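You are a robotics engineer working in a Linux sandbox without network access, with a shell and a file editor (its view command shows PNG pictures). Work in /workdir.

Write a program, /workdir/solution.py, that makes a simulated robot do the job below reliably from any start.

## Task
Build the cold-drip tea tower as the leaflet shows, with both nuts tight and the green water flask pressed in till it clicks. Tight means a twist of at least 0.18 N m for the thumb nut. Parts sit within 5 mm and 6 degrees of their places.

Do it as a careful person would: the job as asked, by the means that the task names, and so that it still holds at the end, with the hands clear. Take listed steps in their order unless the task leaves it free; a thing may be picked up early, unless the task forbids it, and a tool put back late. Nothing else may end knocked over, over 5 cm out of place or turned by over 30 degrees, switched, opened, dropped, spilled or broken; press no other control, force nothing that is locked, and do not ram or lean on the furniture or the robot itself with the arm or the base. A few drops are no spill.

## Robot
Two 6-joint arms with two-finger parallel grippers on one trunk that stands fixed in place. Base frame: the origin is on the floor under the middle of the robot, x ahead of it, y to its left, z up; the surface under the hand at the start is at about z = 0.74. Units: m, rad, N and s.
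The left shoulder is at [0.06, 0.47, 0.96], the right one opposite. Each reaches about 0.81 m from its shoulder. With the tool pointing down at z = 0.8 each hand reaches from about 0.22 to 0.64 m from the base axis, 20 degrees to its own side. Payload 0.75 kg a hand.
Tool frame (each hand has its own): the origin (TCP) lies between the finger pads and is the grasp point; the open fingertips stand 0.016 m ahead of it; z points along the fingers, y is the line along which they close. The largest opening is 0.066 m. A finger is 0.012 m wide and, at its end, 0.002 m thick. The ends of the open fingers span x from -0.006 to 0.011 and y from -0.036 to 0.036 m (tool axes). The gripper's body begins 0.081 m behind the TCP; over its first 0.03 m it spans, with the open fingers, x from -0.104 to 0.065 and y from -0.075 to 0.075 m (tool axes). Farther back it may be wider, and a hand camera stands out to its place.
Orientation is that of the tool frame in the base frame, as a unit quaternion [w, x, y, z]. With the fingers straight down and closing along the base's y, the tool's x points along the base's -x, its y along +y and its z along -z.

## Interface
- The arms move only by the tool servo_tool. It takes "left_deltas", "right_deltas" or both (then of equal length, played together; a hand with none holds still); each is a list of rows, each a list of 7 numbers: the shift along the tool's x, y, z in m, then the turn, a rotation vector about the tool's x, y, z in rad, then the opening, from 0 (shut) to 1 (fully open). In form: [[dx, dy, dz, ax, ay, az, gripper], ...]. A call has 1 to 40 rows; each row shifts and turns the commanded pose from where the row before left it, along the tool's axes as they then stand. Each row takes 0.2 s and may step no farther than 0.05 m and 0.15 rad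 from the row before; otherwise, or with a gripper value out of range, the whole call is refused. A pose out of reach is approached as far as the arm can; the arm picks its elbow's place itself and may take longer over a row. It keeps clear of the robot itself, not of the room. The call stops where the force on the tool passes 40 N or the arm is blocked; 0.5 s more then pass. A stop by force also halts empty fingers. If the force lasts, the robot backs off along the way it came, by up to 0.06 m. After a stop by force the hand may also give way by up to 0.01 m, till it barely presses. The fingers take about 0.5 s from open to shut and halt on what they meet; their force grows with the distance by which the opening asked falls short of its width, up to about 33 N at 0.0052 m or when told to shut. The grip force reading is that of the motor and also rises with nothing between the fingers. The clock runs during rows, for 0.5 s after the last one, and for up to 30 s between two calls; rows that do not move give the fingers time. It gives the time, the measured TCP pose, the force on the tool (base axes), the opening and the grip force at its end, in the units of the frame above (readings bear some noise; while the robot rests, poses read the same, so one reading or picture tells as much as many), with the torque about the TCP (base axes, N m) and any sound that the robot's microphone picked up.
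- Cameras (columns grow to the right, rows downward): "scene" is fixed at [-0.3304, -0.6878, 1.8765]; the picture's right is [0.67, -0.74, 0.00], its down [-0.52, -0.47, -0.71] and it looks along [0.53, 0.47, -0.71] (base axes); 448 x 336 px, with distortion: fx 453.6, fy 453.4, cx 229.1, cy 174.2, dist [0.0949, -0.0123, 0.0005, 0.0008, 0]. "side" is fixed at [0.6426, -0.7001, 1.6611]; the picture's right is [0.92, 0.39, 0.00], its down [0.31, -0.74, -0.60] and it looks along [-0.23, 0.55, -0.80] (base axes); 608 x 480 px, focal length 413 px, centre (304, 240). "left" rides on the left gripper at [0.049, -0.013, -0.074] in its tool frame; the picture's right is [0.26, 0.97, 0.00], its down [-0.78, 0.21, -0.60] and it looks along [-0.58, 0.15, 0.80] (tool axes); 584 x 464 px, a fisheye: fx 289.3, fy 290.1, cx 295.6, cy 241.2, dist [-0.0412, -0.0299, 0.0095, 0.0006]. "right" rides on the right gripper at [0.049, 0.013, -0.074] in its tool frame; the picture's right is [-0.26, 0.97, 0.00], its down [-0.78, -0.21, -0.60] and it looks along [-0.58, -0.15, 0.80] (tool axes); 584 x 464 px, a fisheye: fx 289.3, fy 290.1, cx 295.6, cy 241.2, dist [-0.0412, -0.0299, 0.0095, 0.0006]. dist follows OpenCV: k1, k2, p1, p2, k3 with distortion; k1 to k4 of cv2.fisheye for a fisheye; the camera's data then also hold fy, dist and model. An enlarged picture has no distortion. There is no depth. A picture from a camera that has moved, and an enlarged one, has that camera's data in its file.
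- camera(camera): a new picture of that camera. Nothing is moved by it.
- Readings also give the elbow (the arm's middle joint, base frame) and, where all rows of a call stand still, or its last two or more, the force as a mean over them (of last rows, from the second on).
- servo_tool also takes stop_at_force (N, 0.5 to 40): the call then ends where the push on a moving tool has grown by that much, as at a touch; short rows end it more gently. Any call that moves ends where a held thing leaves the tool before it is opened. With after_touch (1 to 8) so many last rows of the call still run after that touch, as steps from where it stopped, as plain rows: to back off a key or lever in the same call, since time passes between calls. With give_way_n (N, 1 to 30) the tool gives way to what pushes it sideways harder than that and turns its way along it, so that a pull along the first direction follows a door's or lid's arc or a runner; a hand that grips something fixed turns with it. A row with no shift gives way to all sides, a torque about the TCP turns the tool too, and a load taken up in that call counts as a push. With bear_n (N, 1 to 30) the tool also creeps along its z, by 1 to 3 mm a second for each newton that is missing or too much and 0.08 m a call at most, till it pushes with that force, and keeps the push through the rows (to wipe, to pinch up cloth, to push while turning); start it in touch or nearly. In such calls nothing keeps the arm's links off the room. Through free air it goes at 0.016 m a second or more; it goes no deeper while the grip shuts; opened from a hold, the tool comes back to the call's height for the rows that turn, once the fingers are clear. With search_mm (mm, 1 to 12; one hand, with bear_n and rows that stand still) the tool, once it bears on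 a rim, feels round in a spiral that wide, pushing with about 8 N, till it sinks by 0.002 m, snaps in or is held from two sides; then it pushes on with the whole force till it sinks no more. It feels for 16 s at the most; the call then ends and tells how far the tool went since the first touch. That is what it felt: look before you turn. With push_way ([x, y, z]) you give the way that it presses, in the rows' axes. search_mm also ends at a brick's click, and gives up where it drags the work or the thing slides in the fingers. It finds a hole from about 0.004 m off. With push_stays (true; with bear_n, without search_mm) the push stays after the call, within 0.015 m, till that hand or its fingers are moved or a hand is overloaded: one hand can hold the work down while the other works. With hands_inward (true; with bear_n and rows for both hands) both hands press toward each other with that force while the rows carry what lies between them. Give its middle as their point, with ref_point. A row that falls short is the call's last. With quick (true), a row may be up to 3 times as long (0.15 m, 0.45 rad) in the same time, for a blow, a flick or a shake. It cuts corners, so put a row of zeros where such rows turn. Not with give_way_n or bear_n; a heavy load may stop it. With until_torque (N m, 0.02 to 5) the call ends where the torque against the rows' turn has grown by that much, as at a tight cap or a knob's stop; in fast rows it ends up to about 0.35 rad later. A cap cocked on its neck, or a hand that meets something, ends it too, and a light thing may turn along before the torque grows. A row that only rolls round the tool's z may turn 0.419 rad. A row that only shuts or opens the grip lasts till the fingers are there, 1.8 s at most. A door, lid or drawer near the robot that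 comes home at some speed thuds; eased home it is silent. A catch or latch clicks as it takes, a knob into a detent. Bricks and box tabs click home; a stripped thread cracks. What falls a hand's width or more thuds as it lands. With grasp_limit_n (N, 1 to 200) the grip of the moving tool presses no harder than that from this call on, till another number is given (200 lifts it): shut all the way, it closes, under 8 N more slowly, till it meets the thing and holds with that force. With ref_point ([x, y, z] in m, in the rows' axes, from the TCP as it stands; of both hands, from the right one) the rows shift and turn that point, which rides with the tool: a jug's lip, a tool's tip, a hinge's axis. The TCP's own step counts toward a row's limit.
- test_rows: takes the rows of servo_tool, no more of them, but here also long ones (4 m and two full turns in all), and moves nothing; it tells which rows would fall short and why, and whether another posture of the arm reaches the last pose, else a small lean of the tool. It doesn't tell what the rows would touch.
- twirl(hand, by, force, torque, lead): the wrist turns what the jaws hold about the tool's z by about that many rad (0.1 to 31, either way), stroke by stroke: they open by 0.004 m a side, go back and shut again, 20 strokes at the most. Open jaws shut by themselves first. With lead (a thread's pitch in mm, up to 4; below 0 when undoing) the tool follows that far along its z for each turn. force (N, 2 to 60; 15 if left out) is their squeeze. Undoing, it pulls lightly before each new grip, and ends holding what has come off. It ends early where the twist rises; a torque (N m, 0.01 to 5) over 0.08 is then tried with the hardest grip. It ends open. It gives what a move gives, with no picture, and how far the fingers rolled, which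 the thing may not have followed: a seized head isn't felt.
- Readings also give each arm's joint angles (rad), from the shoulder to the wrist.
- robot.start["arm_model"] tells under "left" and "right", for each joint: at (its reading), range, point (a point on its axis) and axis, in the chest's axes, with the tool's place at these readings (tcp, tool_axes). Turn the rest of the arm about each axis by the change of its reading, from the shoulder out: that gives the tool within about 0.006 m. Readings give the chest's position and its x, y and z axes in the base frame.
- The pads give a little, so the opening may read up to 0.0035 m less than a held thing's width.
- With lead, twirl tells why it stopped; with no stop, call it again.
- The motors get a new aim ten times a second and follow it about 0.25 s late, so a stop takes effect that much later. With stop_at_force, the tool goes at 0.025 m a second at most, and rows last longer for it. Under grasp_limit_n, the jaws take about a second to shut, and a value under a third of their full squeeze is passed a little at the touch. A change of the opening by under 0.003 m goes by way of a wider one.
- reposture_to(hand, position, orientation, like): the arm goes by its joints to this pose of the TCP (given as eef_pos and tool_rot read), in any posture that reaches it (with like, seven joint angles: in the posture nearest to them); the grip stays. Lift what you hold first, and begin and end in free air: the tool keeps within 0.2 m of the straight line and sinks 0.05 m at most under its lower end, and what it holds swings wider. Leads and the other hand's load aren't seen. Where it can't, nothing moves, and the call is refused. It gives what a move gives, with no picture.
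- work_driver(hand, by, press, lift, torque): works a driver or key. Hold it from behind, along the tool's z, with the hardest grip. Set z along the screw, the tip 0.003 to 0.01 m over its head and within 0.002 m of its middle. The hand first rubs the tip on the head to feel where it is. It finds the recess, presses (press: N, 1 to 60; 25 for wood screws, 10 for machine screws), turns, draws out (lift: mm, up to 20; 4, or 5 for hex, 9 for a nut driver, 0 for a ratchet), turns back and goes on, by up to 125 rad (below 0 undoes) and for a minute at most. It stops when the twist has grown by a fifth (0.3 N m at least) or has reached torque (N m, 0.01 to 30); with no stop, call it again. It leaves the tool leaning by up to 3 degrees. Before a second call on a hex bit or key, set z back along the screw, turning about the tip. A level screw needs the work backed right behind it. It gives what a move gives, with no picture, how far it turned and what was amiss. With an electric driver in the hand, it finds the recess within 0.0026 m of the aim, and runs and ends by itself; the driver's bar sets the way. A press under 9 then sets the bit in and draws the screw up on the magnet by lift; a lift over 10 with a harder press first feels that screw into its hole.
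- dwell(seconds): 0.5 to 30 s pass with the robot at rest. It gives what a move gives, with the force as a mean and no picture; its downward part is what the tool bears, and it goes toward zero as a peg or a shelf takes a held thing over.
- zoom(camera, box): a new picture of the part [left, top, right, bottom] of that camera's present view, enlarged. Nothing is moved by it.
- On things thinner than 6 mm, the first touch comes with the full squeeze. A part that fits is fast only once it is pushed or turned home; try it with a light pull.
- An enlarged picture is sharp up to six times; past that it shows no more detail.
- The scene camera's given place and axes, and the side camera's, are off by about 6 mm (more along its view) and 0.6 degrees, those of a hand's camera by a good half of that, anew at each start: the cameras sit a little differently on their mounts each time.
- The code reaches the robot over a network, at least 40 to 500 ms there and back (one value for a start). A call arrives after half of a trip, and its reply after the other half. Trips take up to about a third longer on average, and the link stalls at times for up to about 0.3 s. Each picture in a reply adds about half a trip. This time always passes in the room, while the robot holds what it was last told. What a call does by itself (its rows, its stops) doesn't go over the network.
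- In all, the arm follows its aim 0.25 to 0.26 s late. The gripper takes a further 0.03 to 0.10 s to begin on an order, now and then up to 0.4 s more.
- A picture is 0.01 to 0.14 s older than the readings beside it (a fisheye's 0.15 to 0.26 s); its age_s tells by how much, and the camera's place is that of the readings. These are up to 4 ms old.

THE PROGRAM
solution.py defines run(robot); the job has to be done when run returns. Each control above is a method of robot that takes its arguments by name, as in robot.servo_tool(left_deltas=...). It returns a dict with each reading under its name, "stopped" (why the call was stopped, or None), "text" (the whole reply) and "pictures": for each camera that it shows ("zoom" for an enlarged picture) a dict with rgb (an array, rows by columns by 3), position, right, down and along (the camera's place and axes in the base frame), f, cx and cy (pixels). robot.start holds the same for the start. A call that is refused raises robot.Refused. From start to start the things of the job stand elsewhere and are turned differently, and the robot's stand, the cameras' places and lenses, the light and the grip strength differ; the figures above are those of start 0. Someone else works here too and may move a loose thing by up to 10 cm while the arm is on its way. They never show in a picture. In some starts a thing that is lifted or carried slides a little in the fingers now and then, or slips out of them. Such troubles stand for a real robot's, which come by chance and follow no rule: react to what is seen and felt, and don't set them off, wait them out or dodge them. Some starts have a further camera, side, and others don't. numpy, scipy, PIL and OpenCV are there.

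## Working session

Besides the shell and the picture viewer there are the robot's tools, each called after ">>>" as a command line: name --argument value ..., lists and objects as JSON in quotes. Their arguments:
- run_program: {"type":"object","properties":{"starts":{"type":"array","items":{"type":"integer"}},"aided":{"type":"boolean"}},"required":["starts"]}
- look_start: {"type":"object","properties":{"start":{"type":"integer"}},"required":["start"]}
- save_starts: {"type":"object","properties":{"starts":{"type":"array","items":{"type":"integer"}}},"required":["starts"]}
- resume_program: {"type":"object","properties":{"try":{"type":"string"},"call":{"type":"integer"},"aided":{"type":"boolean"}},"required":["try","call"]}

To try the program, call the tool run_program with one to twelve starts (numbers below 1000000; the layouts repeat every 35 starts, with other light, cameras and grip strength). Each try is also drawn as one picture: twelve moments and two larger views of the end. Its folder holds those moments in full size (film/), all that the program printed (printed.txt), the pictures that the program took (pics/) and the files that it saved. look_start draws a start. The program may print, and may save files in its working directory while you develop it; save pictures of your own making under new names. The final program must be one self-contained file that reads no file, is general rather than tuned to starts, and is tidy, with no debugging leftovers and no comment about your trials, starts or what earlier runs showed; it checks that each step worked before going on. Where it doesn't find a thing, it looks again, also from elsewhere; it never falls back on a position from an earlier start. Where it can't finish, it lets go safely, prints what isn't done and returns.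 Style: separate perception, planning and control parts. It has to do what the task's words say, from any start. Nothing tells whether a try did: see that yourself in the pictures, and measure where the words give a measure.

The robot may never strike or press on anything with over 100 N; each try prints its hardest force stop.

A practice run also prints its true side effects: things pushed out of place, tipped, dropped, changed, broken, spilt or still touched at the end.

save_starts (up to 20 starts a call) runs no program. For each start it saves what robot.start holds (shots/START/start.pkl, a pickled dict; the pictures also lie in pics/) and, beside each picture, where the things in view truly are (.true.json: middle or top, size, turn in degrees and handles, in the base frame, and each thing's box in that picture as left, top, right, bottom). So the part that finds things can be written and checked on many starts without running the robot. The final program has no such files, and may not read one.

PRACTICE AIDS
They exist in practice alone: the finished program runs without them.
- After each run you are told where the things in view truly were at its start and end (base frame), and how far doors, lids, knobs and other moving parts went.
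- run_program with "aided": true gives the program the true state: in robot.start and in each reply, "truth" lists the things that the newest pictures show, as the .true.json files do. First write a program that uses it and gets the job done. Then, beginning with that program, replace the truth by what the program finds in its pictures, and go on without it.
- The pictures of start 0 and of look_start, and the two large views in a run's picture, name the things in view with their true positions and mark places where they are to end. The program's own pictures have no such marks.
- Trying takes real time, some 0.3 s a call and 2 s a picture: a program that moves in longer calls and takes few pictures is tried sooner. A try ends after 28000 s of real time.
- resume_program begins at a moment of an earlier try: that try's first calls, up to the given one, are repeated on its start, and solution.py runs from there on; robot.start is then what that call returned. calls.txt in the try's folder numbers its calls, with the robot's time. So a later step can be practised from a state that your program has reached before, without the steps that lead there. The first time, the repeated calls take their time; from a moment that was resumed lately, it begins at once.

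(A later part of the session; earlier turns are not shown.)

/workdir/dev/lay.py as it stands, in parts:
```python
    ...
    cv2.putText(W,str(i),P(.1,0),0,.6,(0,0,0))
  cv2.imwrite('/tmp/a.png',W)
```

```bash
cd /workdir; cat > dev/lib0.py <<'E'
import numpy as np, pickle, cv2, time
from scipy.spatial.transform import Rotation as Rot
np.set_printoptions(precision=4,suppress=True,linewidth=170)
SIDE={'left':1,'right':-1}
def rx(a): c,s=np.cos(a),np.sin(a); return np.array([[1,0,0],[0,c,-s],[0,s,c]])
def ry(a): c,s=np.cos(a),np.sin(a); return np.array([[c,0,s],[0,1,0],[-s,0,c]])
def rz(a): c,s=np.cos(a),np.sin(a); return np.array([[c,-s,0],[s,c,0],[0,0,1]])
def pose(p=(0,0,0),R=None):
    T=np.eye(4);T[:3,3]=p
    if R is not None:T[:3,:3]=R
    return T
def inv(T): return pose(-T[:3,:3].T@T[:3,3],T[:3,:3].T)
def rv(R): return Rot.from_matrix(R).as_rotvec()
def ex(v): return cv2.Rodrigues(np.array(v,float))[0]
def shoulder(h): return np.array([.06,.47*SIDE[h],.96])
def frames(h,q):
    R0=rz(q[0]);R1=R0@ry(q[1]);s=shoulder(h);e=s+R1@[.05955,0,.3];R2=R1@ry(q[2]);w=e+R2@[0,0,.3]
    R3=R2@rz(q[3]);R4=R3@ry(q[4]);R5=R4@rz(q[5]);t=w+R5@[0,0,.1998]
    return np.array([s,s,e,w,w,w]),np.array([R0[:,2],R1[:,1],R2[:,1],R3[:,2],R4[:,1],R5[:,2]]),pose(t,R5)
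def fk(h,q): return frames(h,q)[2]
def jac(h,q):
    P,A,T=frames(h,q);return np.vstack([np.cross(A,T[:3,3]-P).T,A.T])
L1=np.hypot(.05955,.3);A1=np.arctan2(.05955,.3)
def ik(h,T,flip=False):
    w=T[:3,3]-.1998*T[:3,2]-shoulder(h);q0=np.arctan2(w[1],w[0]);r=np.hypot(w[0],w[1]);d=np.linalg.norm(w)
    if d>=L1+.3: return None
    q1=np.arctan2(r,w[2])-np.arccos((L1**2+d*d-.09)/(2*L1*d))-A1
    q2=np.pi-np.arccos((L1**2+.09-d*d)/(2*L1*.3))+A1
    M=(rz(q0)@ry(q1+q2)).T@T[:3,:3];s=-1 if flip else 1
    return np.array([q0,q1,q2,np.arctan2(s*M[1,2],s*M[0,2]),s*np.arccos(np.clip(M[2,2],-1,1)),np.arctan2(s*M[2,1],-s*M[2,0])])
def tool_R(az,tilt,roll=0): return rz(az)@ry(np.pi-tilt)@rz(roll)
def getq(r,h):
    q=np.array(r[h+'_joint angles'])[[0,1,3,4,5,6]]
    return q*np.array([-1,1,1,-1,1,-1]) if h=='left' else q
def getT(r,h):
    w,x,y,z=r[h+'_tool_rot'];return pose(r[h+'_eef_pos'],Rot.from_quat([x,y,z,w]).as_matrix())
class Arm:
    def __init__(s,robot,h):
        s.robot=robot;s.h=h;s.r=robot.start;s.cmd=getT(s.r,h);s.g=1
    @property
    def q(s): return getq(s.r,s.h)
    @property
    def T(s): return getT(s.r,s.h)
    def rows(s,Ts,step=.04,ang=.13):
        rows=[];C=s.cmd
        for T in Ts:
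            d=T[:3,3]-C[:3,3];w=rv(C[:3,:3].T@T[:3,:3]);n=max(1,int(np.ceil(max(np.linalg.norm(d)/step,np.linalg.norm(w)/ang))))
            for i in range(n):
                rows.append([*map(float,(C[:3,:3]@ex(w*i/n)).T@d/n),*map(float,w/n),s.g])
            C=T
        return rows
    def move(s,Ts,step=.04,hold=0,**kw):
        if isinstance(Ts,np.ndarray): Ts=[Ts]
        rows=s.rows(Ts,step)+[[0,0,0,0,0,0,s.g]]*hold
        for i in range(0,len(rows),40):
            s.r=s.robot.servo_tool(**{s.h+'_deltas':rows[i:i+40]},**kw)
            if s.r['stopped']: print('STOP',s.r['stopped']);break
        s.cmd=Ts[-1]
        return s.r
def camT(p): return pose(p['position'],Rot.from_matrix(np.array([p['right'],p['down'],p['along']]).T).as_matrix())
def proj_cam(p,X):
    X=np.atleast_2d(X);fy=p.get('fy',p['f'])
    if p.get('model')=='fisheye':
        r=np.hypot(X[:,0],X[:,1])+1e-12;t=np.arctan2(r,X[:,2]);k=p['dist'];t2=t*t
        d=t*(1+t2*(k[0]+t2*(k[1]+t2*(k[2]+t2*k[3]))))/r;x=X[:,0]*d;y=X[:,1]*d
    else:
        x=X[:,0]/X[:,2];y=X[:,1]/X[:,2]
        if p.get('model')=='radial':
            k1,k2,p1,p2,k3=p['dist'];r2=x*x+y*y;d=1+r2*(k1+r2*(k2+r2*k3))
            x,y=x*d+2*p1*x*y+p2*(r2+2*x*x),y*d+p1*(r2+2*y*y)+2*p2*x*y
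    return np.c_[p['f']*x+p['cx'],fy*y+p['cy']]
def proj(p,X,T=None):
    T=camT(p) if T is None else T
    return proj_cam(p,(np.atleast_2d(X)-T[:3,3])@T[:3,:3])
def unproj(p,uv):
    uv=np.atleast_2d(uv);x=(uv[:,0]-p['cx'])/p['f'];y=(uv[:,1]-p['cy'])/p.get('fy',p['f'])
    if p.get('model')=='fisheye':
        r=np.hypot(x,y)+1e-12;k=p['dist'];tt=np.linspace(0,1.5,600);t2=tt*tt
        t=np.interp(r,tt*(1+t2*(k[0]+t2*(k[1]+t2*(k[2]+t2*k[3])))),tt)
        return np.c_[x/r*np.sin(t),y/r*np.sin(t),np.cos(t)]
    V=np.c_[x,y,np.ones(len(x))]
    if p.get('model')=='radial':
        for _ in range(8):
            e=proj_cam(p,V)-uv;V[:,0]-=e[:,0]/p['f'];V[:,1]-=e[:,1]/p['f']
    return V/np.linalg.norm(V,axis=1)[:,None]
E
cat > solution.py <<'E'
import sys; sys.path.insert(0,'/workdir/dev')
from lib0 import *
def run(robot):
    rng=np.random.default_rng(1)
    A={h:Arm(robot,h) for h in SIDE}
    log=[]
    def P(h,r,az,z,tilt,daz=0,roll=0):
        az=-SIDE[h]*az;s=shoulder(h)
        return pose([s[0]+r*np.cos(az),s[1]+r*np.sin(az),z],tool_R(az+daz,tilt,roll))
    for h in SIDE: A[h].move(P(h,.35,0,1.05,0))
    for h in SIDE:
        a=A[h];n=0
        while n<36:
            r=rng.uniform(.3,.68);az=rng.uniform(.3,1.05);z=rng.choice([rng.uniform(.88,.95),rng.uniform(.9,1.15)]);tilt=rng.uniform(-.3,1.15)
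            T=P(h,r,az,z,tilt,rng.uniform(-.9,.9),rng.uniform(-.5,.5))
            q=ik(h,T)
            if q is None or q[2]<.5 or q[4]<.3 or q[4]>2.1 or abs(q[3])>1.8 or T[0,3]>.55 or z-.07*np.sin(abs(tilt))<.86: continue
            a.move(T,hold=2);n+=1
            pic=robot.camera(camera=h)['pictures'][h]
            log.append(dict(h=h,cmd=T,r={k:v for k,v in a.r.items() if k!='pictures'},pic=pic))
        a.move(P(h,.35,0,1.05,0))
    fixed=[robot.camera(camera=c)['pictures'][c] for c in ('scene','side')]
    pickle.dump(dict(log=log,fixed=fixed,start=robot.start),open('log.pkl','wb'))
E
```

```text
(no output)
```

>>> run_program --starts '[0,16,6]' --aided true

```text
start 0: the program ran to its end; ended at 233 s after 150 calls; force stops 0; side effects: none; picture: runs/004_start0/film.png
truly, at the start (base frame, m): tower post middle [0.52, 0.109, 0.751], turned -90.0 degrees; tower post middle [0.399, 0.163, 0.751], turned -87.0 degrees; square-holed shelf middle [0.556, -0.213, 0.746], turned -6.0 degrees; round-holed shelf middle [0.748, -0.347, 0.746], turned 88.0 degrees; glass carafe middle [0.557, 0.242, 0.782], turned -56.0 degrees; china funnel middle [0.59, 0.393, 0.75], turned 40.0 degrees; leaf chamber middle [0.358, 0.388, 0.777], turned -94.0 degrees; tall sieve middle [0.38, 0.256, 0.769], turned 75.0 degrees; rolled tea ball middle [0.283, -0.01, 0.754], turned 6.0 degrees; drip spreader middle [0.288, -0.205, 0.748], turned 169.0 degrees; brass dripper middle [0.512, -0.36, 0.76], turned 42.0 degrees; walnut lid middle [0.366, -0.301, 0.753], turned -100.0 degrees; thumb nut middle [0.277, 0.11, 0.753], turned 85.0 degrees; thumb nut middle [0.35, 0.03, 0.753], turned -177.0 degrees; green water flask middle [0.424, -0.45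, 0.784], turned 112.0 degrees; tiny dish middle [0.31, -0.125, 0.746], turned -90.0 degrees
truly, at the end (base frame, m): tower post middle [0.52, 0.109, 0.751], turned -90.0 degrees; tower post middle [0.399, 0.163, 0.751], turned -87.0 degrees; square-holed shelf middle [0.556, -0.213, 0.746], turned -6.0 degrees; round-holed shelf middle [0.748, -0.347, 0.746], turned 88.0 degrees; glass carafe middle [0.557, 0.242, 0.782], turned -56.0 degrees; china funnel middle [0.59, 0.393, 0.75], turned 40.0 degrees; leaf chamber middle [0.358, 0.388, 0.777], turned -94.0 degrees; tall sieve middle [0.38, 0.256, 0.769], turned 75.0 degrees; rolled tea ball middle [0.283, -0.01, 0.754], turned 6.0 degrees; drip spreader middle [0.288, -0.205, 0.748], turned 169.0 degrees; brass dripper middle [0.512, -0.36, 0.76], turned 42.0 degrees; walnut lid middle [0.366, -0.301, 0.753], turned -100.0 degrees; thumb nut middle [0.277, 0.11, 0.753], turned 85.0 degrees; thumb nut middle [0.35, 0.03, 0.753], turned -177.0 degrees; green water flask middle [0.424, -0.45, 0.784], turned 112.0 degrees

start 16: the program ran to its end; ended at 240 s after 150 calls; force stops 0; side effects: none; picture: runs/004_start16/film.png
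truly, at the start (base frame, m): tower post middle [0.496, 0.093, 0.751], turned -89.0 degrees; tower post middle [0.416, 0.147, 0.751], turned -90.0 degrees; square-holed shelf middle [0.575, -0.231, 0.746], turned -15.0 degrees; round-holed shelf middle [0.706, -0.436, 0.746], turned 66.0 degrees; glass carafe middle [0.619, -0.008, 0.782], turned -55.0 degrees; china funnel middle [0.42, 0.396, 0.75], turned -20.0 degrees; leaf chamber middle [0.527, 0.287, 0.777], turned 66.0 degrees; tall sieve middle [0.436, 0.236, 0.769], turned -115.0 degrees; rolled tea ball middle [0.298, 0.025, 0.754], turned -18.0 degrees; drip spreader middle [0.406, -0.294, 0.748], turned -107.0 degrees; brass dripper middle [0.443, -0.388, 0.76], turned 132.0 degrees; walnut lid middle [0.279, -0.338, 0.753], turned -72.0 degrees; thumb nut middle [0.365, -0.062, 0.753], turned 164.0 degrees; thumb nut middle [0.515, 0.203, 0.753], turned 96.0 degrees; green water flask middle [0.465, -0.494, 0.784], turned -47.0 degrees; marble plinth middle [0.48, -0.05, 0.755], turned -90.0 degrees
truly, at the end (base frame, m): tower post middle [0.496, 0.093, 0.751], turned -89.0 degrees; tower post middle [0.416, 0.147, 0.751], turned -90.0 degrees; square-holed shelf middle [0.575, -0.231, 0.746], turned -15.0 degrees; round-holed shelf middle [0.706, -0.436, 0.746], turned 66.0 degrees; glass carafe middle [0.619, -0.008, 0.782], turned -55.0 degrees; china funnel middle [0.42, 0.396, 0.75], turned -20.0 degrees; leaf chamber middle [0.527, 0.287, 0.777], turned 66.0 degrees; tall sieve middle [0.436, 0.236, 0.769], turned -115.0 degrees; rolled tea ball middle [0.298, 0.025, 0.754], turned -18.0 degrees; drip spreader middle [0.406, -0.294, 0.748], turned -107.0 degrees; brass dripper middle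 [0.443, -0.388, 0.76], turned 132.0 degrees; walnut lid middle [0.279, -0.338, 0.753], turned -72.0 degrees; thumb nut middle [0.365, -0.062, 0.753], turned 164.0 degrees; thumb nut middle [0.515, 0.203, 0.753], turned 96.0 degrees; green water flask middle [0.465, -0.494, 0.784], turned -47.0 degrees

start 6: the program ran to its end; ended at 243 s after 150 calls; force stops 0; side effects: none; picture: runs/004_start6/film.png
truly, at the start (base frame, m): tower post middle [0.542, 0.005, 0.751], turned -89.0 degrees; tower post middle [0.547, 0.073, 0.751], turned -95.0 degrees; square-holed shelf middle [0.733, -0.249, 0.746], turned -97.0 degrees; round-holed shelf middle [0.597, -0.395, 0.746], turned 4.0 degrees; glass carafe middle [0.659, 0.163, 0.782], turned 67.0 degrees; china funnel middle [0.628, 0.319, 0.75], turned 22.0 degrees; leaf chamber middle [0.522, 0.246, 0.777], turned 90.0 degrees; tall sieve middle [0.393, 0.152, 0.769], turned 114.0 degrees; rolled tea ball middle [0.457, -0.158, 0.754], turned -41.0 degrees; drip spreader middle [0.439, -0.482, 0.748], turned -103.0 degrees; brass dripper middle [0.459, -0.306, 0.76], turned 5.0 degrees; walnut lid middle [0.59, -0.565, 0.753], turned -136.0 degrees; thumb nut middle [0.443, -0.081, 0.753], turned -33.0 degrees; thumb nut middle [0.375, -0.303, 0.753], turned 114.0 degrees; green water flask middle [0.534, -0.302, 0.784], turned -3.0 degrees; tiny dish middle [0.41, -0.225, 0.746], turned -90.0 degrees
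truly, at the end (base frame, m): tower post middle [0.542, 0.005, 0.751], turned -89.0 degrees; tower post middle [0.547, 0.073, 0.751], turned -95.0 degrees; square-holed shelf middle [0.733, -0.249, 0.746], turned -97.0 degrees; round-holed shelf middle [0.597, -0.395, 0.746], turned 4.0 degrees; glass carafe middle [0.659, 0.163, 0.782], turned 67.0 degrees; china funnel middle [0.628, 0.319, 0.75], turned 22.0 degrees; leaf chamber middle [0.522, 0.246, 0.777], turned 90.0 degrees; tall sieve middle [0.393, 0.152, 0.769], turned 114.0 degrees; rolled tea ball middle [0.457, -0.158, 0.754], turned -41.0 degrees; drip spreader middle [0.439, -0.482, 0.748], turned -103.0 degrees; brass dripper middle [0.459, -0.306, 0.76], turned 5.0 degrees; walnut lid middle [0.59, -0.565, 0.753], turned -136.0 degrees; thumb nut middle [0.443, -0.081, 0.753], turned -33.0 degrees; thumb nut middle [0.375, -0.303, 0.753], turned 114.0 degrees; green water flask middle [0.534, -0.302, 0.784], turned -3.0 degrees; tiny dish middle [0.41, -0.225, 0.746], turned -90.0 degrees
```

```bash
cd /workdir; ls -la runs/*/log.pkl; df -h . | tail -1
```

```text
-rw-r--r-- 1 agent agent 63176057 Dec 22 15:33 runs/004_start0/log.pkl
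-rw-r--r-- 1 agent agent 63175981 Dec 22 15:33 runs/004_start16/log.pkl
-rw-r--r-- 1 agent agent 63177111 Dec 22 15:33 runs/004_start6/log.pkl
/dev/vda        252G  1.7G   80G   3% /
```

```bash
cd /workdir; cat > dev/util.py <<'E'
import numpy as np, cv2
def sheet(ims,cols,path='/tmp/a.png',size=None,labels=None):
    if size: ims=[cv2.resize(i,(size,int(size*i.shape[0]/i.shape[1])),interpolation=cv2.INTER_AREA) for i in ims]
    h=max(i.shape[0] for i in ims);w=max(i.shape[1] for i in ims);rows=-(-len(ims)//cols)
    W=np.zeros((rows*h,cols*w,3),np.uint8)
    for k,i in enumerate(ims):
        y,x=k//cols*h,k%cols*w
        W[y:y+i.shape[0],x:x+i.shape[1]]=i if i.ndim==3 else i[...,None]
        if labels: cv2.putText(W,str(labels[k]),(x+3,y+14),0,.45,(255,255,0),1)
    cv2.imwrite(path,W[...,::-1])
E
cd dev; python3 -c "
from lib0 import *;from util import *
d=pickle.load(open('../runs/004_start16/log.pkl','rb'))
sheet([e['pic']['rgb'] for e in d['log'][::6]],4,size=480)
"
```

```text
(no output)
```

View /tmp/a.png

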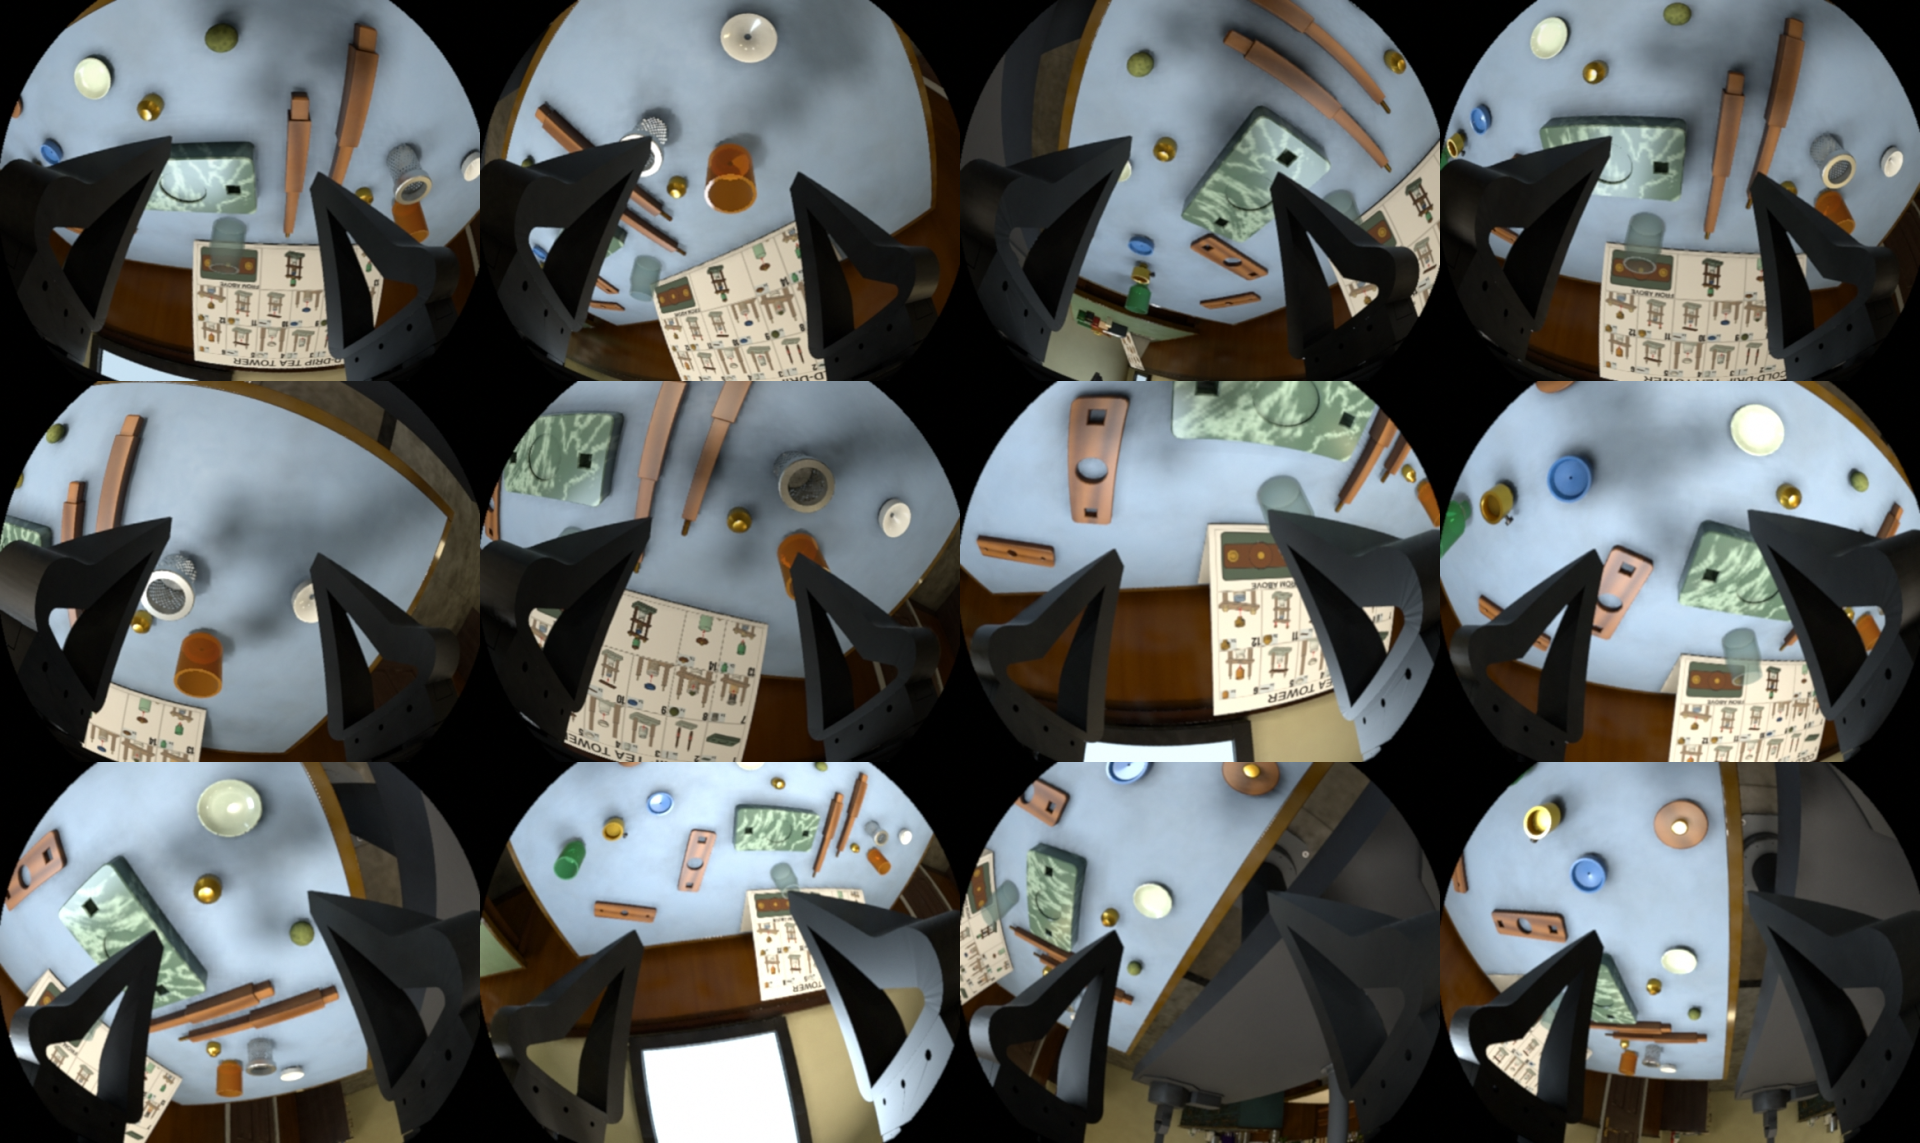

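```bash
cd /workdir; cat > solution.py <<'E'
import sys; sys.path.insert(0,'/workdir/dev')
from lib0 import *
def run(robot):
    A={h:Arm(robot,h) for h in SIDE}
    def P(h,r,az,z,tilt,daz=0,roll=0):
        az=-SIDE[h]*az;s=shoulder(h)
        return pose([s[0]+r*np.cos(az),s[1]+r*np.sin(az),z],tool_R(az+daz,tilt,roll))
    tr=robot.start['truth']
    tr=list(tr['things'] if isinstance(tr,dict) else tr)
    print(len(tr),tr[0])
    log=[]
    for h in SIDE: A[h].move(P(h,.35,0,1.05,0))
    for h in SIDE:
      a=A[h];M=inv(getT(robot.start,h))@camT(robot.start['pictures'][h])
      for t in tr:
        c=np.array(t['centre'])
        if (c[1]>0.02)!=(h=='left'): continue
        cs=[(c,max(t['size'])*.75+.012)]
        if 'post' in t['name']: cs=[(c+[dx,0,0],.06) for dx in(-.11,0,.11)]
        for c,rad in cs:
          d=c-shoulder(h);az=np.arctan2(d[1],d[0])
          for tilt,dist in ((.45,.24),(-.15,.22),(-.55,.22)):
            if rad>.1:dist+=.08
            R=tool_R(az,tilt);T=pose(c-R@(M[:3,3]+dist*M[:3,2]),R)
            q=ik(h,T)
            if q is None or q[2]<.4 or q[4]>2.15 or q[2]>3: continue
            up=pose([0,0,.08])
            a.move([pose([0,0,max(0,.93-a.cmd[2,3])])@a.cmd,pose([0,0,max(0,.93-T[2,3])])@T,T],hold=2)
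            pic=robot.camera(camera=h)['pictures'][h]
            u,v=proj(pic,c)[0];w=rad/dist*289+6
            z=robot.zoom(camera=h,box=[u-w,v-w,u+w,v+w])['pictures']['zoom']
            log.append(dict(h=h,name=t['name'],t=t,cmd=T,r={k:v for k,v in a.r.items() if k!='pictures'},pic=pic,zoom=z,box=[u-w,v-w,u+w,v+w]))
      a.move([pose([0,0,.1])@a.cmd,P(h,.35,0,1.05,0)])
    fixed=[]
    for cam in('scene','side'):
      pic=robot.start['pictures'][cam]
      for t in tr:
        c=np.array(t['centre']);u,v=proj(pic,c)[0];w=(max(t['size'])*.6+.02)/np.linalg.norm(c-pic['position'])*pic['f']
        try: fixed.append(dict(cam=cam,name=t['name'],t=t,zoom=robot.zoom(camera=cam,box=[u-w,v-w,u+w,v+w])['pictures']['zoom']))
        except robot.Refused as e: print(e)
    A['left'].move(pose([.38,.1,1.0],tool_R(0,0)),hold=2)
    grip=[]
    for T in (pose([.36,-.14,1.03],tool_R(np.pi/2,.95)),pose([.25,-.12,1.0],tool_R(1.2,1.1))):
        A['right'].move(T,hold=2)
        grip.append(dict(L=getT(A['right'].r,'left'),pic=robot.camera(camera='right')['pictures']['right'],zoom=robot.zoom(camera='right',box=[170,120,430,380])['pictures']['zoom']))
    for box in ([200,-60,400,100],[200,0,400,100],[0,0,584,464],[100,40,500,440],[290,230,300,240]):
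        try:
            r=robot.zoom(camera='right',box=box);z=r['pictures']['zoom'];print(box,r['text'],z['f'],z['cx'],z['cy'],z['rgb'].shape)
        except robot.Refused as e: print(box,e)
    pickle.dump(dict(log=log,fixed=fixed,grip=grip,start=robot.start),open('log.pkl','wb'))
E
```

```text
(no output)
```

>>> run_program --starts '[18]' --aided true

```text
start 18: the program crashed; ended at 167 s after 138 calls; force stops 0; side effects: none; picture: runs/005_start18/film.png
truly, at the start (base frame, m): tower post middle [0.498, 0.146, 0.751], turned -96.0 degrees; tower post middle [0.445, 0.2, 0.751], turned -90.0 degrees; square-holed shelf middle [0.536, -0.145, 0.746], turned -4.0 degrees; round-holed shelf middle [0.465, -0.239, 0.746], turned 7.0 degrees; glass carafe middle [0.485, 0.272, 0.782], turned -30.0 degrees; china funnel middle [0.373, 0.288, 0.75], turned 89.0 degrees; leaf chamber middle [0.595, 0.289, 0.777], turned -37.0 degrees; tall sieve middle [0.448, 0.4, 0.769], turned 102.0 degrees; rolled tea ball middle [0.593, -0.03, 0.754], turned 91.0 degrees; drip spreader middle [0.272, -0.195, 0.748], turned -139.0 degrees; brass dripper middle [0.294, -0.342, 0.76], turned 163.0 degrees; walnut lid middle [0.514, -0.385, 0.753], turned -136.0 degrees; thumb nut middle [0.277, 0.039, 0.753], turned -8.0 degrees; thumb nut middle [0.334, 0.007, 0.753], turned 1.0 degrees; green water flask middle [0.679, -0.33, 0.784], turned 7.0 degrees; tiny dish middle [0.31, -0.075, 0.746], turned -90.0 degrees
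truly, at the end (base frame, m): tower post middle [0.498, 0.146, 0.751], turned -96.0 degrees; tower post middle [0.445, 0.2, 0.751], turned -90.0 degrees; square-holed shelf middle [0.536, -0.145, 0.746], turned -4.0 degrees; round-holed shelf middle [0.465, -0.239, 0.746], turned 7.0 degrees; glass carafe middle [0.485, 0.272, 0.782], turned -30.0 degrees; china funnel middle [0.373, 0.288, 0.75], turned 89.0 degrees; leaf chamber middle [0.595, 0.289, 0.777], turned -37.0 degrees; tall sieve middle [0.448, 0.4, 0.769], turned 102.0 degrees; rolled tea ball middle [0.593, -0.03, 0.754], turned 91.0 degrees; drip spreader middle [0.272, -0.195, 0.748], turned -139.0 degrees; brass dripper middle [0.294, -0.342, 0.76], turned 163.0 degrees; walnut lid middle [0.514, -0.385, 0.753], turned -136.0 degrees; thumb nut middle [0.277, 0.039, 0.753], turned -8.0 degrees; thumb nut middle [0.334, 0.007, 0.753], turned 1.0 degrees; green water flask middle [0.679, -0.33, 0.784], turned 7.0 degrees; tiny dish middle [0.31, -0.075, 0.746], turned -90.0 degrees
16 {'name': 'tower post', 'centre': [0.498, 0.146, 0.751], 'size': [0.022, 0.022, 0.277], 'yaw': -96.0, 'tilt': 90, 'foot_top_z': [0.74, 0.762]}
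Traceback (most recent call last):
  File "solution.py", line 31, in run
    z=robot.zoom(camera=h,box=[u-w,v-w,u+w,v+w])['pictures']['zoom']
      ~~~~~~~~~~^^^^^^^^^^^^^^^^^^^^^^^^^^^^^^^^
Refused: -15.528992047836581 is not a number from 0 to 464
```

```bash
cd /workdir/dev;  python3 -c "
from lib0 import *;from util import *
d=pickle.load(open('../runs/005_start18/log.pkl','rb'))
print([(i,e['name'].split()[-1]) for i,e in enumerate(d['log'])])
L=[(i,e) for i,e in enumerate(d['log']) if e['name'].split()[-1] in('carafe','funnel','chamber','sieve')]
sheet([e['zoom']['rgb'][::-1,::-1] for i,e in L],4,size=480,labels=[i for i,e in L])
L=[(i,e) for i,e in enumerate(d['log']) if e['name'].split()[-1] in('spreader','dripper','lid','flask')]
L+=[(i,e) for i,e in enumerate(d['log']) if 'nut' in e['name']][:2]
sheet([e['zoom']['rgb'][::-1,::-1] for i,e in L],4,'/tmp/b.png',size=480,labels=[i for i,e in L])
"
```

```text
Traceback (most recent call last):
  File "<string>", line 3, in <module>
    d=pickle.load(open('../runs/005_start18/log.pkl','rb'))
                  ~~~~^^^^^^^^^^^^^^^^^^^^^^^^^^^^^^^^^^^^
FileNotFoundError: [Errno 2] No such file or directory: '../runs/005_start18/log.pkl'
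```

View /tmp/a.png

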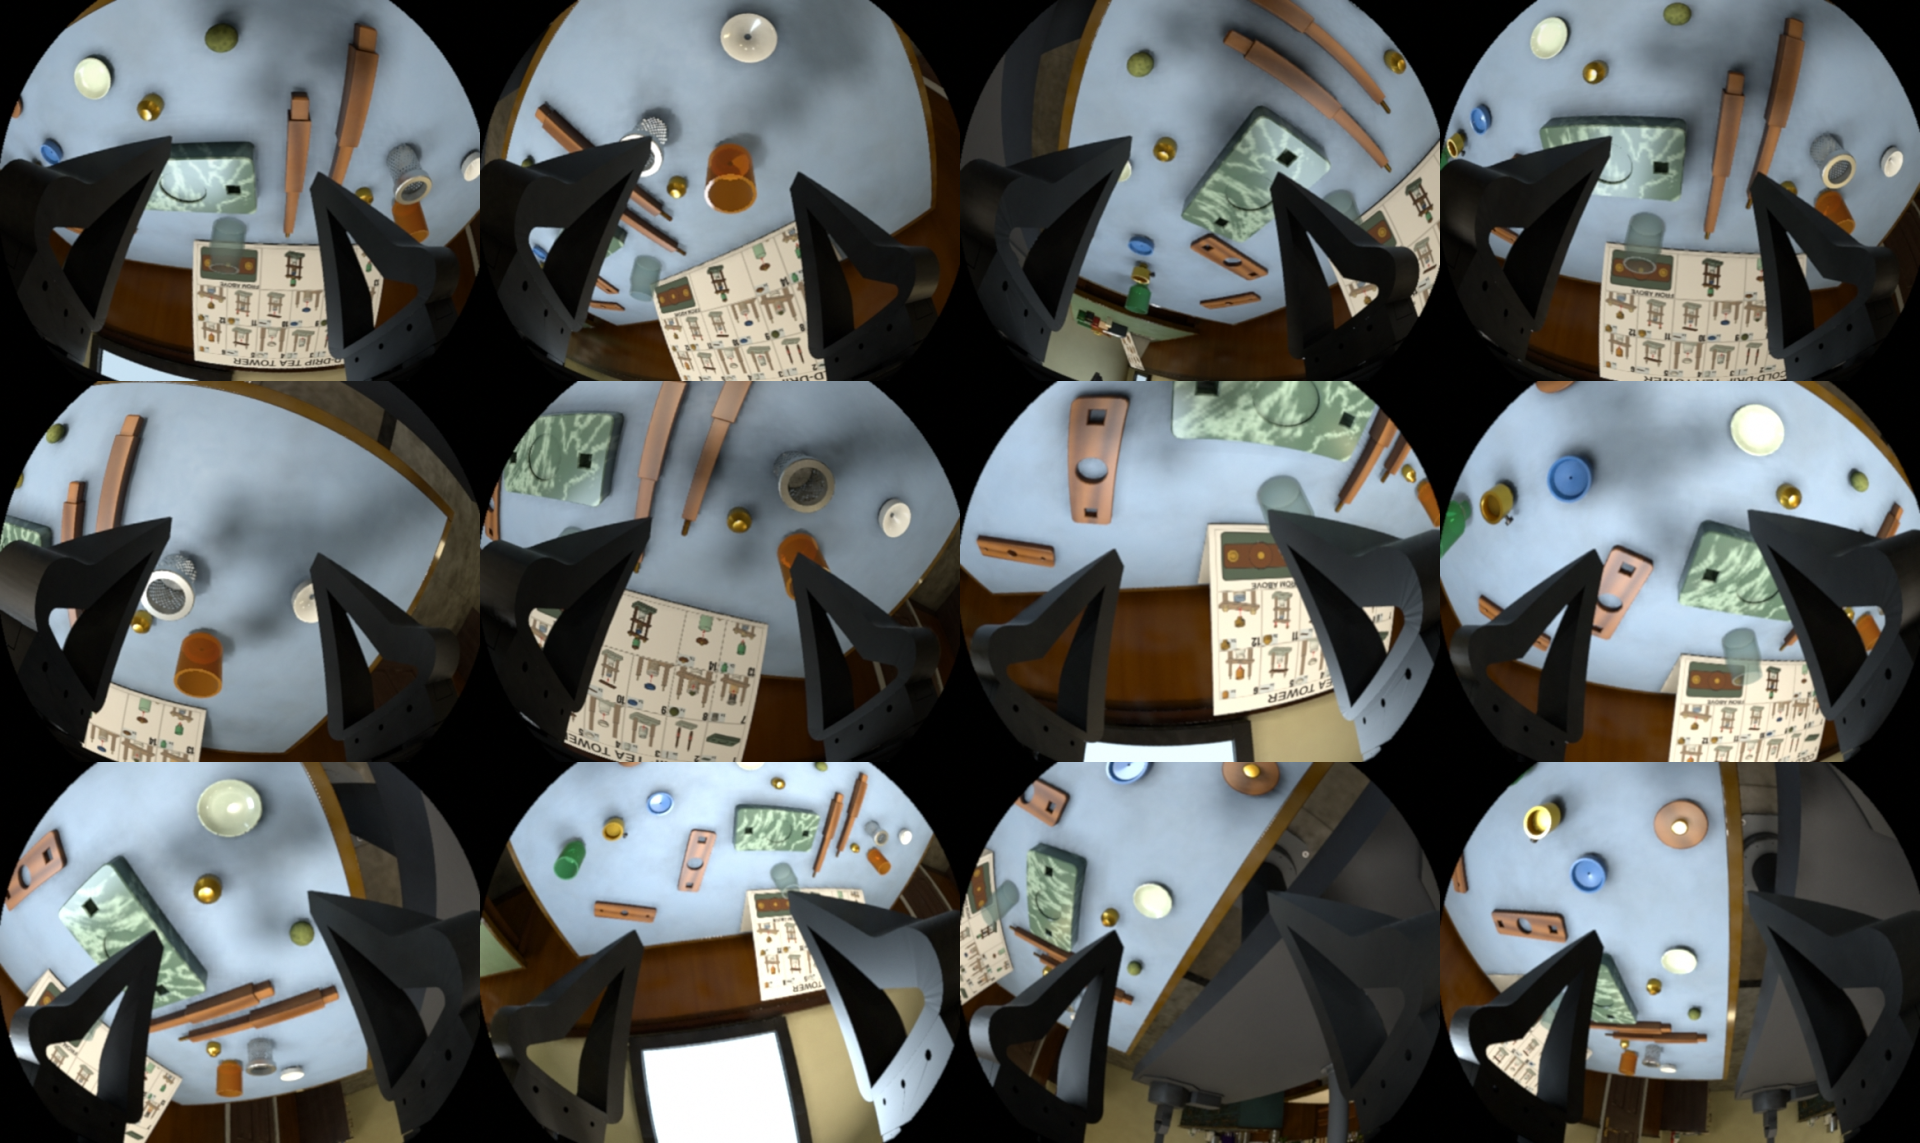

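View /tmp/b.png

```text
The path /tmp/b.png does not exist. Please provide a valid path.
```

```bash
cd /workdir/dev;  python3 -c "
from lib0 import *;from util import *
import glob,json
fs=sorted(glob.glob('../runs/005_start18/pics/*zoom.png'))
print(len(fs))
sheet([cv2.imread(f)[::-1,::-1,::-1] for f in fs],9,size=215,labels=[f[-12:-9] for f in fs])
"; tail -5 ../runs/005_start18/calls.txt
```

```text
44
133 161.6 s servo_tool
134 161.8 s camera
135 162.1 s zoom
136 166.1 s servo_tool
137 166.2 s camera
```

View /tmp/a.png

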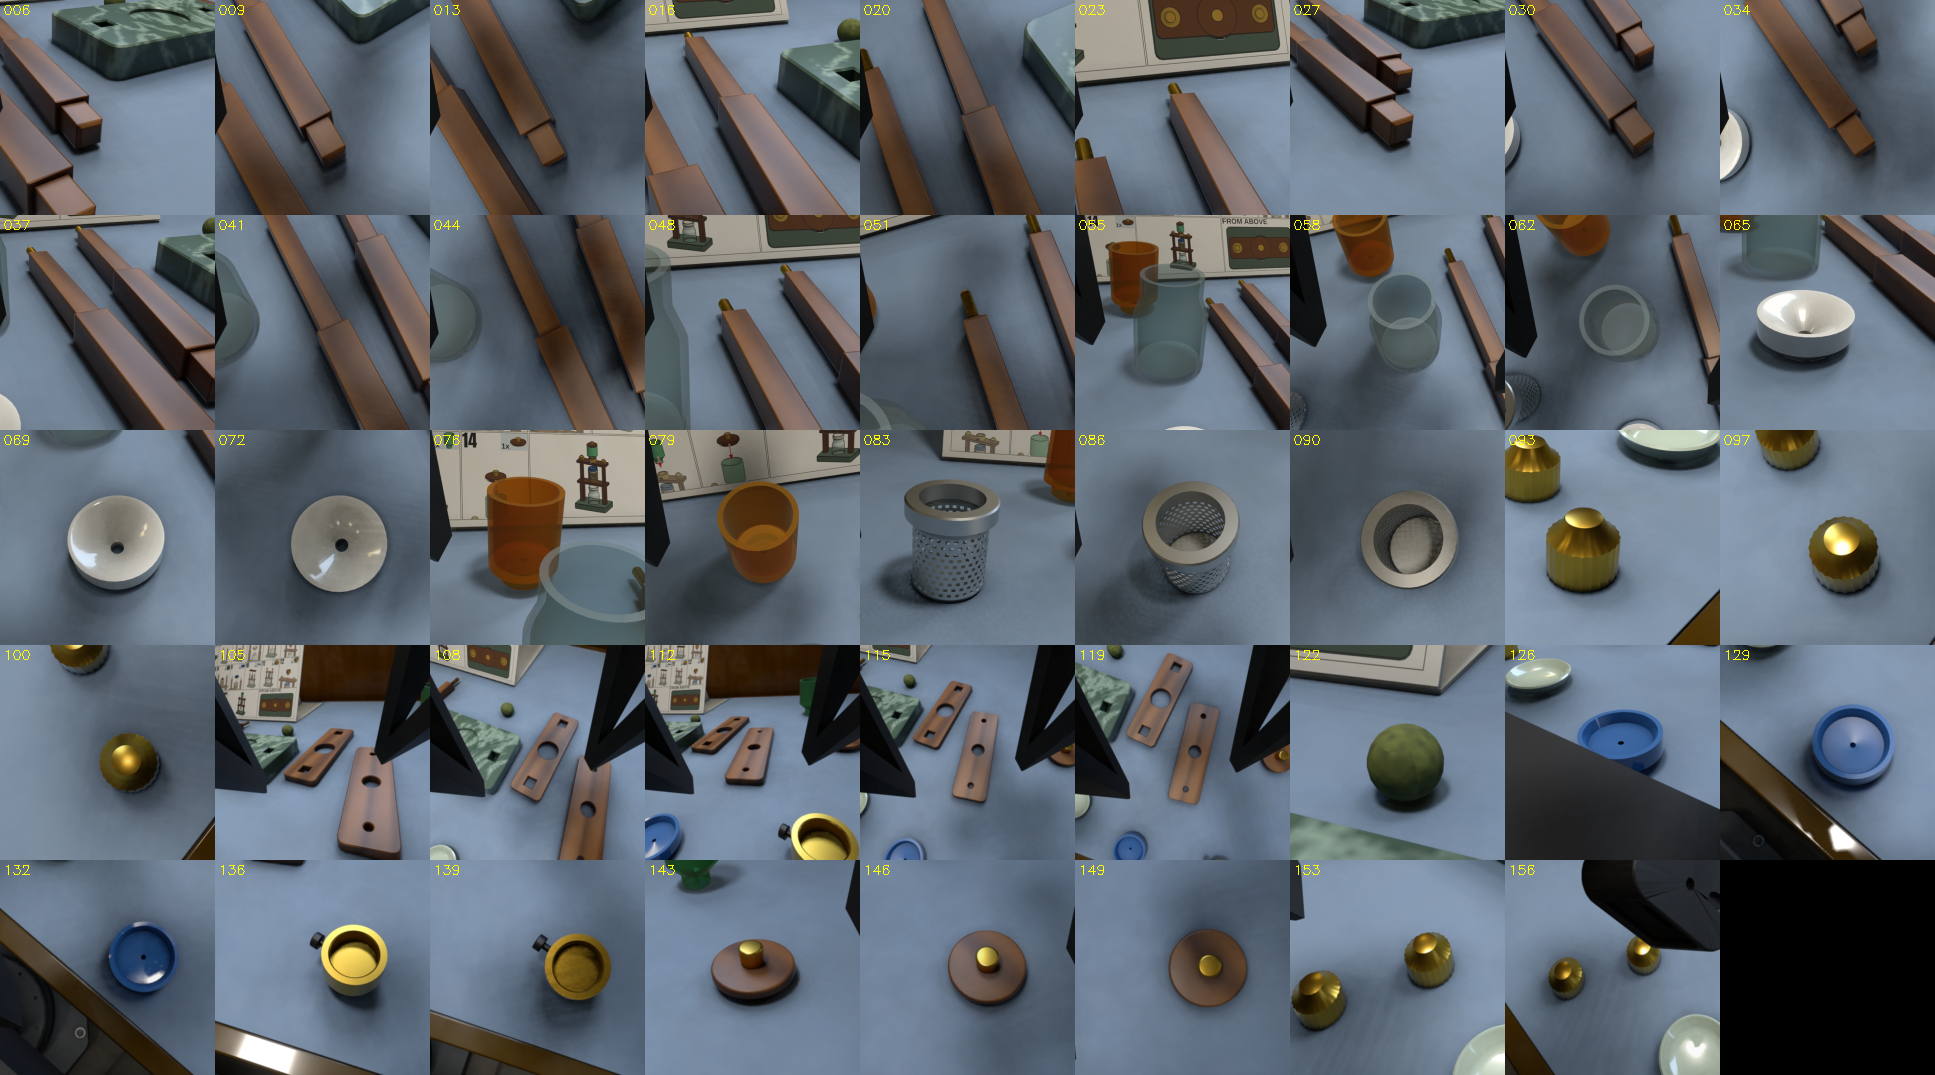

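```bash
cd /workdir; python3 - <<'E'
s=open('dev/lib0.py').read()
s=s.replace("""        s.cmd=Ts[-1]
""","""        s.cmd=Ts[-1]
        E=inv(s.cmd)@s.T
        if np.linalg.norm(E[:3,3])>.018 or np.linalg.norm(rv(E[:3,:3]))>.06:
            print('DESYNC',s.cmd[:3,3],E[:3,3],rv(E[:3,:3]),[l for l in s.r['text'].split('\\n') if not l.startswith(('left_','right_','chest'))]);s.cmd=s.T
""")
s+='''
def zoom_at(robot,cam,u,v,w,shape=(464,584)):
    w=min(w,shape[0]/2-1);u=float(np.clip(u,w,shape[1]-w));v=float(np.clip(v,w,shape[0]-w))
    z=robot.zoom(camera=cam,box=[max(0,u-w),max(0,v-w),min(shape[1],u+w),min(shape[0],v+w)])['pictures']['zoom'];z['box']=[u-w,v-w,u+w,v+w]
    return z
'''
open('dev/lib0.py','w').write(s)
E
cat > solution.py <<'E'
import sys; sys.path.insert(0,'/workdir/dev')
from lib0 import *
def run(robot):
    A={h:Arm(robot,h) for h in SIDE}
    def P(h,r,az,z,tilt,daz=0,roll=0):
        az=-SIDE[h]*az;s=shoulder(h)
        return pose([s[0]+r*np.cos(az),s[1]+r*np.sin(az),z],tool_R(az+daz,tilt,roll))
    tr=robot.start['truth']
    log=[];fixed=[];grip=[]
    try:
      for h in SIDE: A[h].move(P(h,.35,0,1.05,0))
      for h in SIDE:
        a=A[h];M=inv(getT(robot.start,h))@camT(robot.start['pictures'][h])
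        for t in tr:
          c=np.array(t['centre'])
          if (c[1]>0.02)!=(h=='left') or 'post' in t['name'] or 'ball' in t['name']: continue
          rad=max(t['size'])*.65+.015
          d=c-shoulder(h);az=np.arctan2(d[1],d[0])
          for tilt,dist in ((.68,.22),(.3,.2),(-.2,.2)):
            R=tool_R(az,tilt);T=pose(c-R@(M[:3,3]+dist*M[:3,2]),R)
            q=ik(h,T)
            if q is None or q[2]<.4 or q[4]>2.15 or q[2]>3 or (T@M)[0,3]<.27: continue
            if tilt>.5 and any(np.linalg.norm(np.array(o['centre'][:2])-p[:2])<.075 and o['foot_top_z'][1]>p[2]-.03 for o in tr for p in (T[:3,3],(T@M)[:3,3])): continue
            a.move([pose([0,0,max(0,.93-a.cmd[2,3])])@a.cmd,pose([0,0,max(0,.93-T[2,3])])@T,T],hold=2)
            pic=robot.camera(camera=h)['pictures'][h]
            u,v=proj(pic,c)[0]
            log.append(dict(h=h,name=t['name'],t=t,cmd=T,r={k:v for k,v in a.r.items() if k!='pictures'},pic=pic,zoom=zoom_at(robot,h,u,v,np.arctan(rad/dist)*289+6)))
        a.move([pose([0,0,.1])@a.cmd,P(h,.35,0,1.05,0)])
      for cam in('scene','side'):
        pic=robot.camera(camera=cam)['pictures'][cam]
        for t in tr:
          c=np.array(t['centre']);u,v=proj(pic,c)[0];w=(max(t['size'])*.6+.02)/np.linalg.norm(c-pic['position'])*pic['f']
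          fixed.append(dict(cam=cam,name=t['name'],t=t,pic=pic,zoom=zoom_at(robot,cam,u,v,w,pic['rgb'].shape)))
      A['left'].move(pose([.38,.1,1.0],tool_R(0,0)),hold=2)
      for T in (pose([.36,-.14,1.03],tool_R(np.pi/2,.95)),pose([.25,-.12,1.0],tool_R(1.2,1.1))):
        A['right'].move(T,hold=2)
        grip.append(dict(L=getT(A['right'].r,'left'),pic=robot.camera(camera='right')['pictures']['right'],zoom=robot.zoom(camera='right',box=[170,120,430,380])['pictures']['zoom']))
      A['right'].move(pose([.36,-.14,1.03],tool_R(np.pi/2,.95)))
      for g in (1,.3):
        A['left'].g=g;A['left'].move(pose([.38,.1,1.0],tool_R(np.pi/2,0)),hold=3)
        grip.append(dict(L=getT(A['left'].r,'left'),pic=robot.camera(camera='right')['pictures']['right'],zoom=robot.zoom(camera='right',box=[170,120,430,380])['pictures']['zoom']))
      for box in ([200,0,400,100],[0,0,584,464],[100,40,500,440],[290,230,300,240],[0,200,60,260],[250,0,330,80]):
        try:
            r=robot.zoom(camera='right',box=box);z=r['pictures']['zoom'];print(box,r['text'],z['f'],z['cx'],z['cy'],z['rgb'].shape,z['along'])
        except robot.Refused as e: print(box,e)
    finally:
      pickle.dump(dict(log=log,fixed=fixed,grip=grip,start=robot.start),open('log.pkl','wb'))
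E
```

```text
(no output)
```

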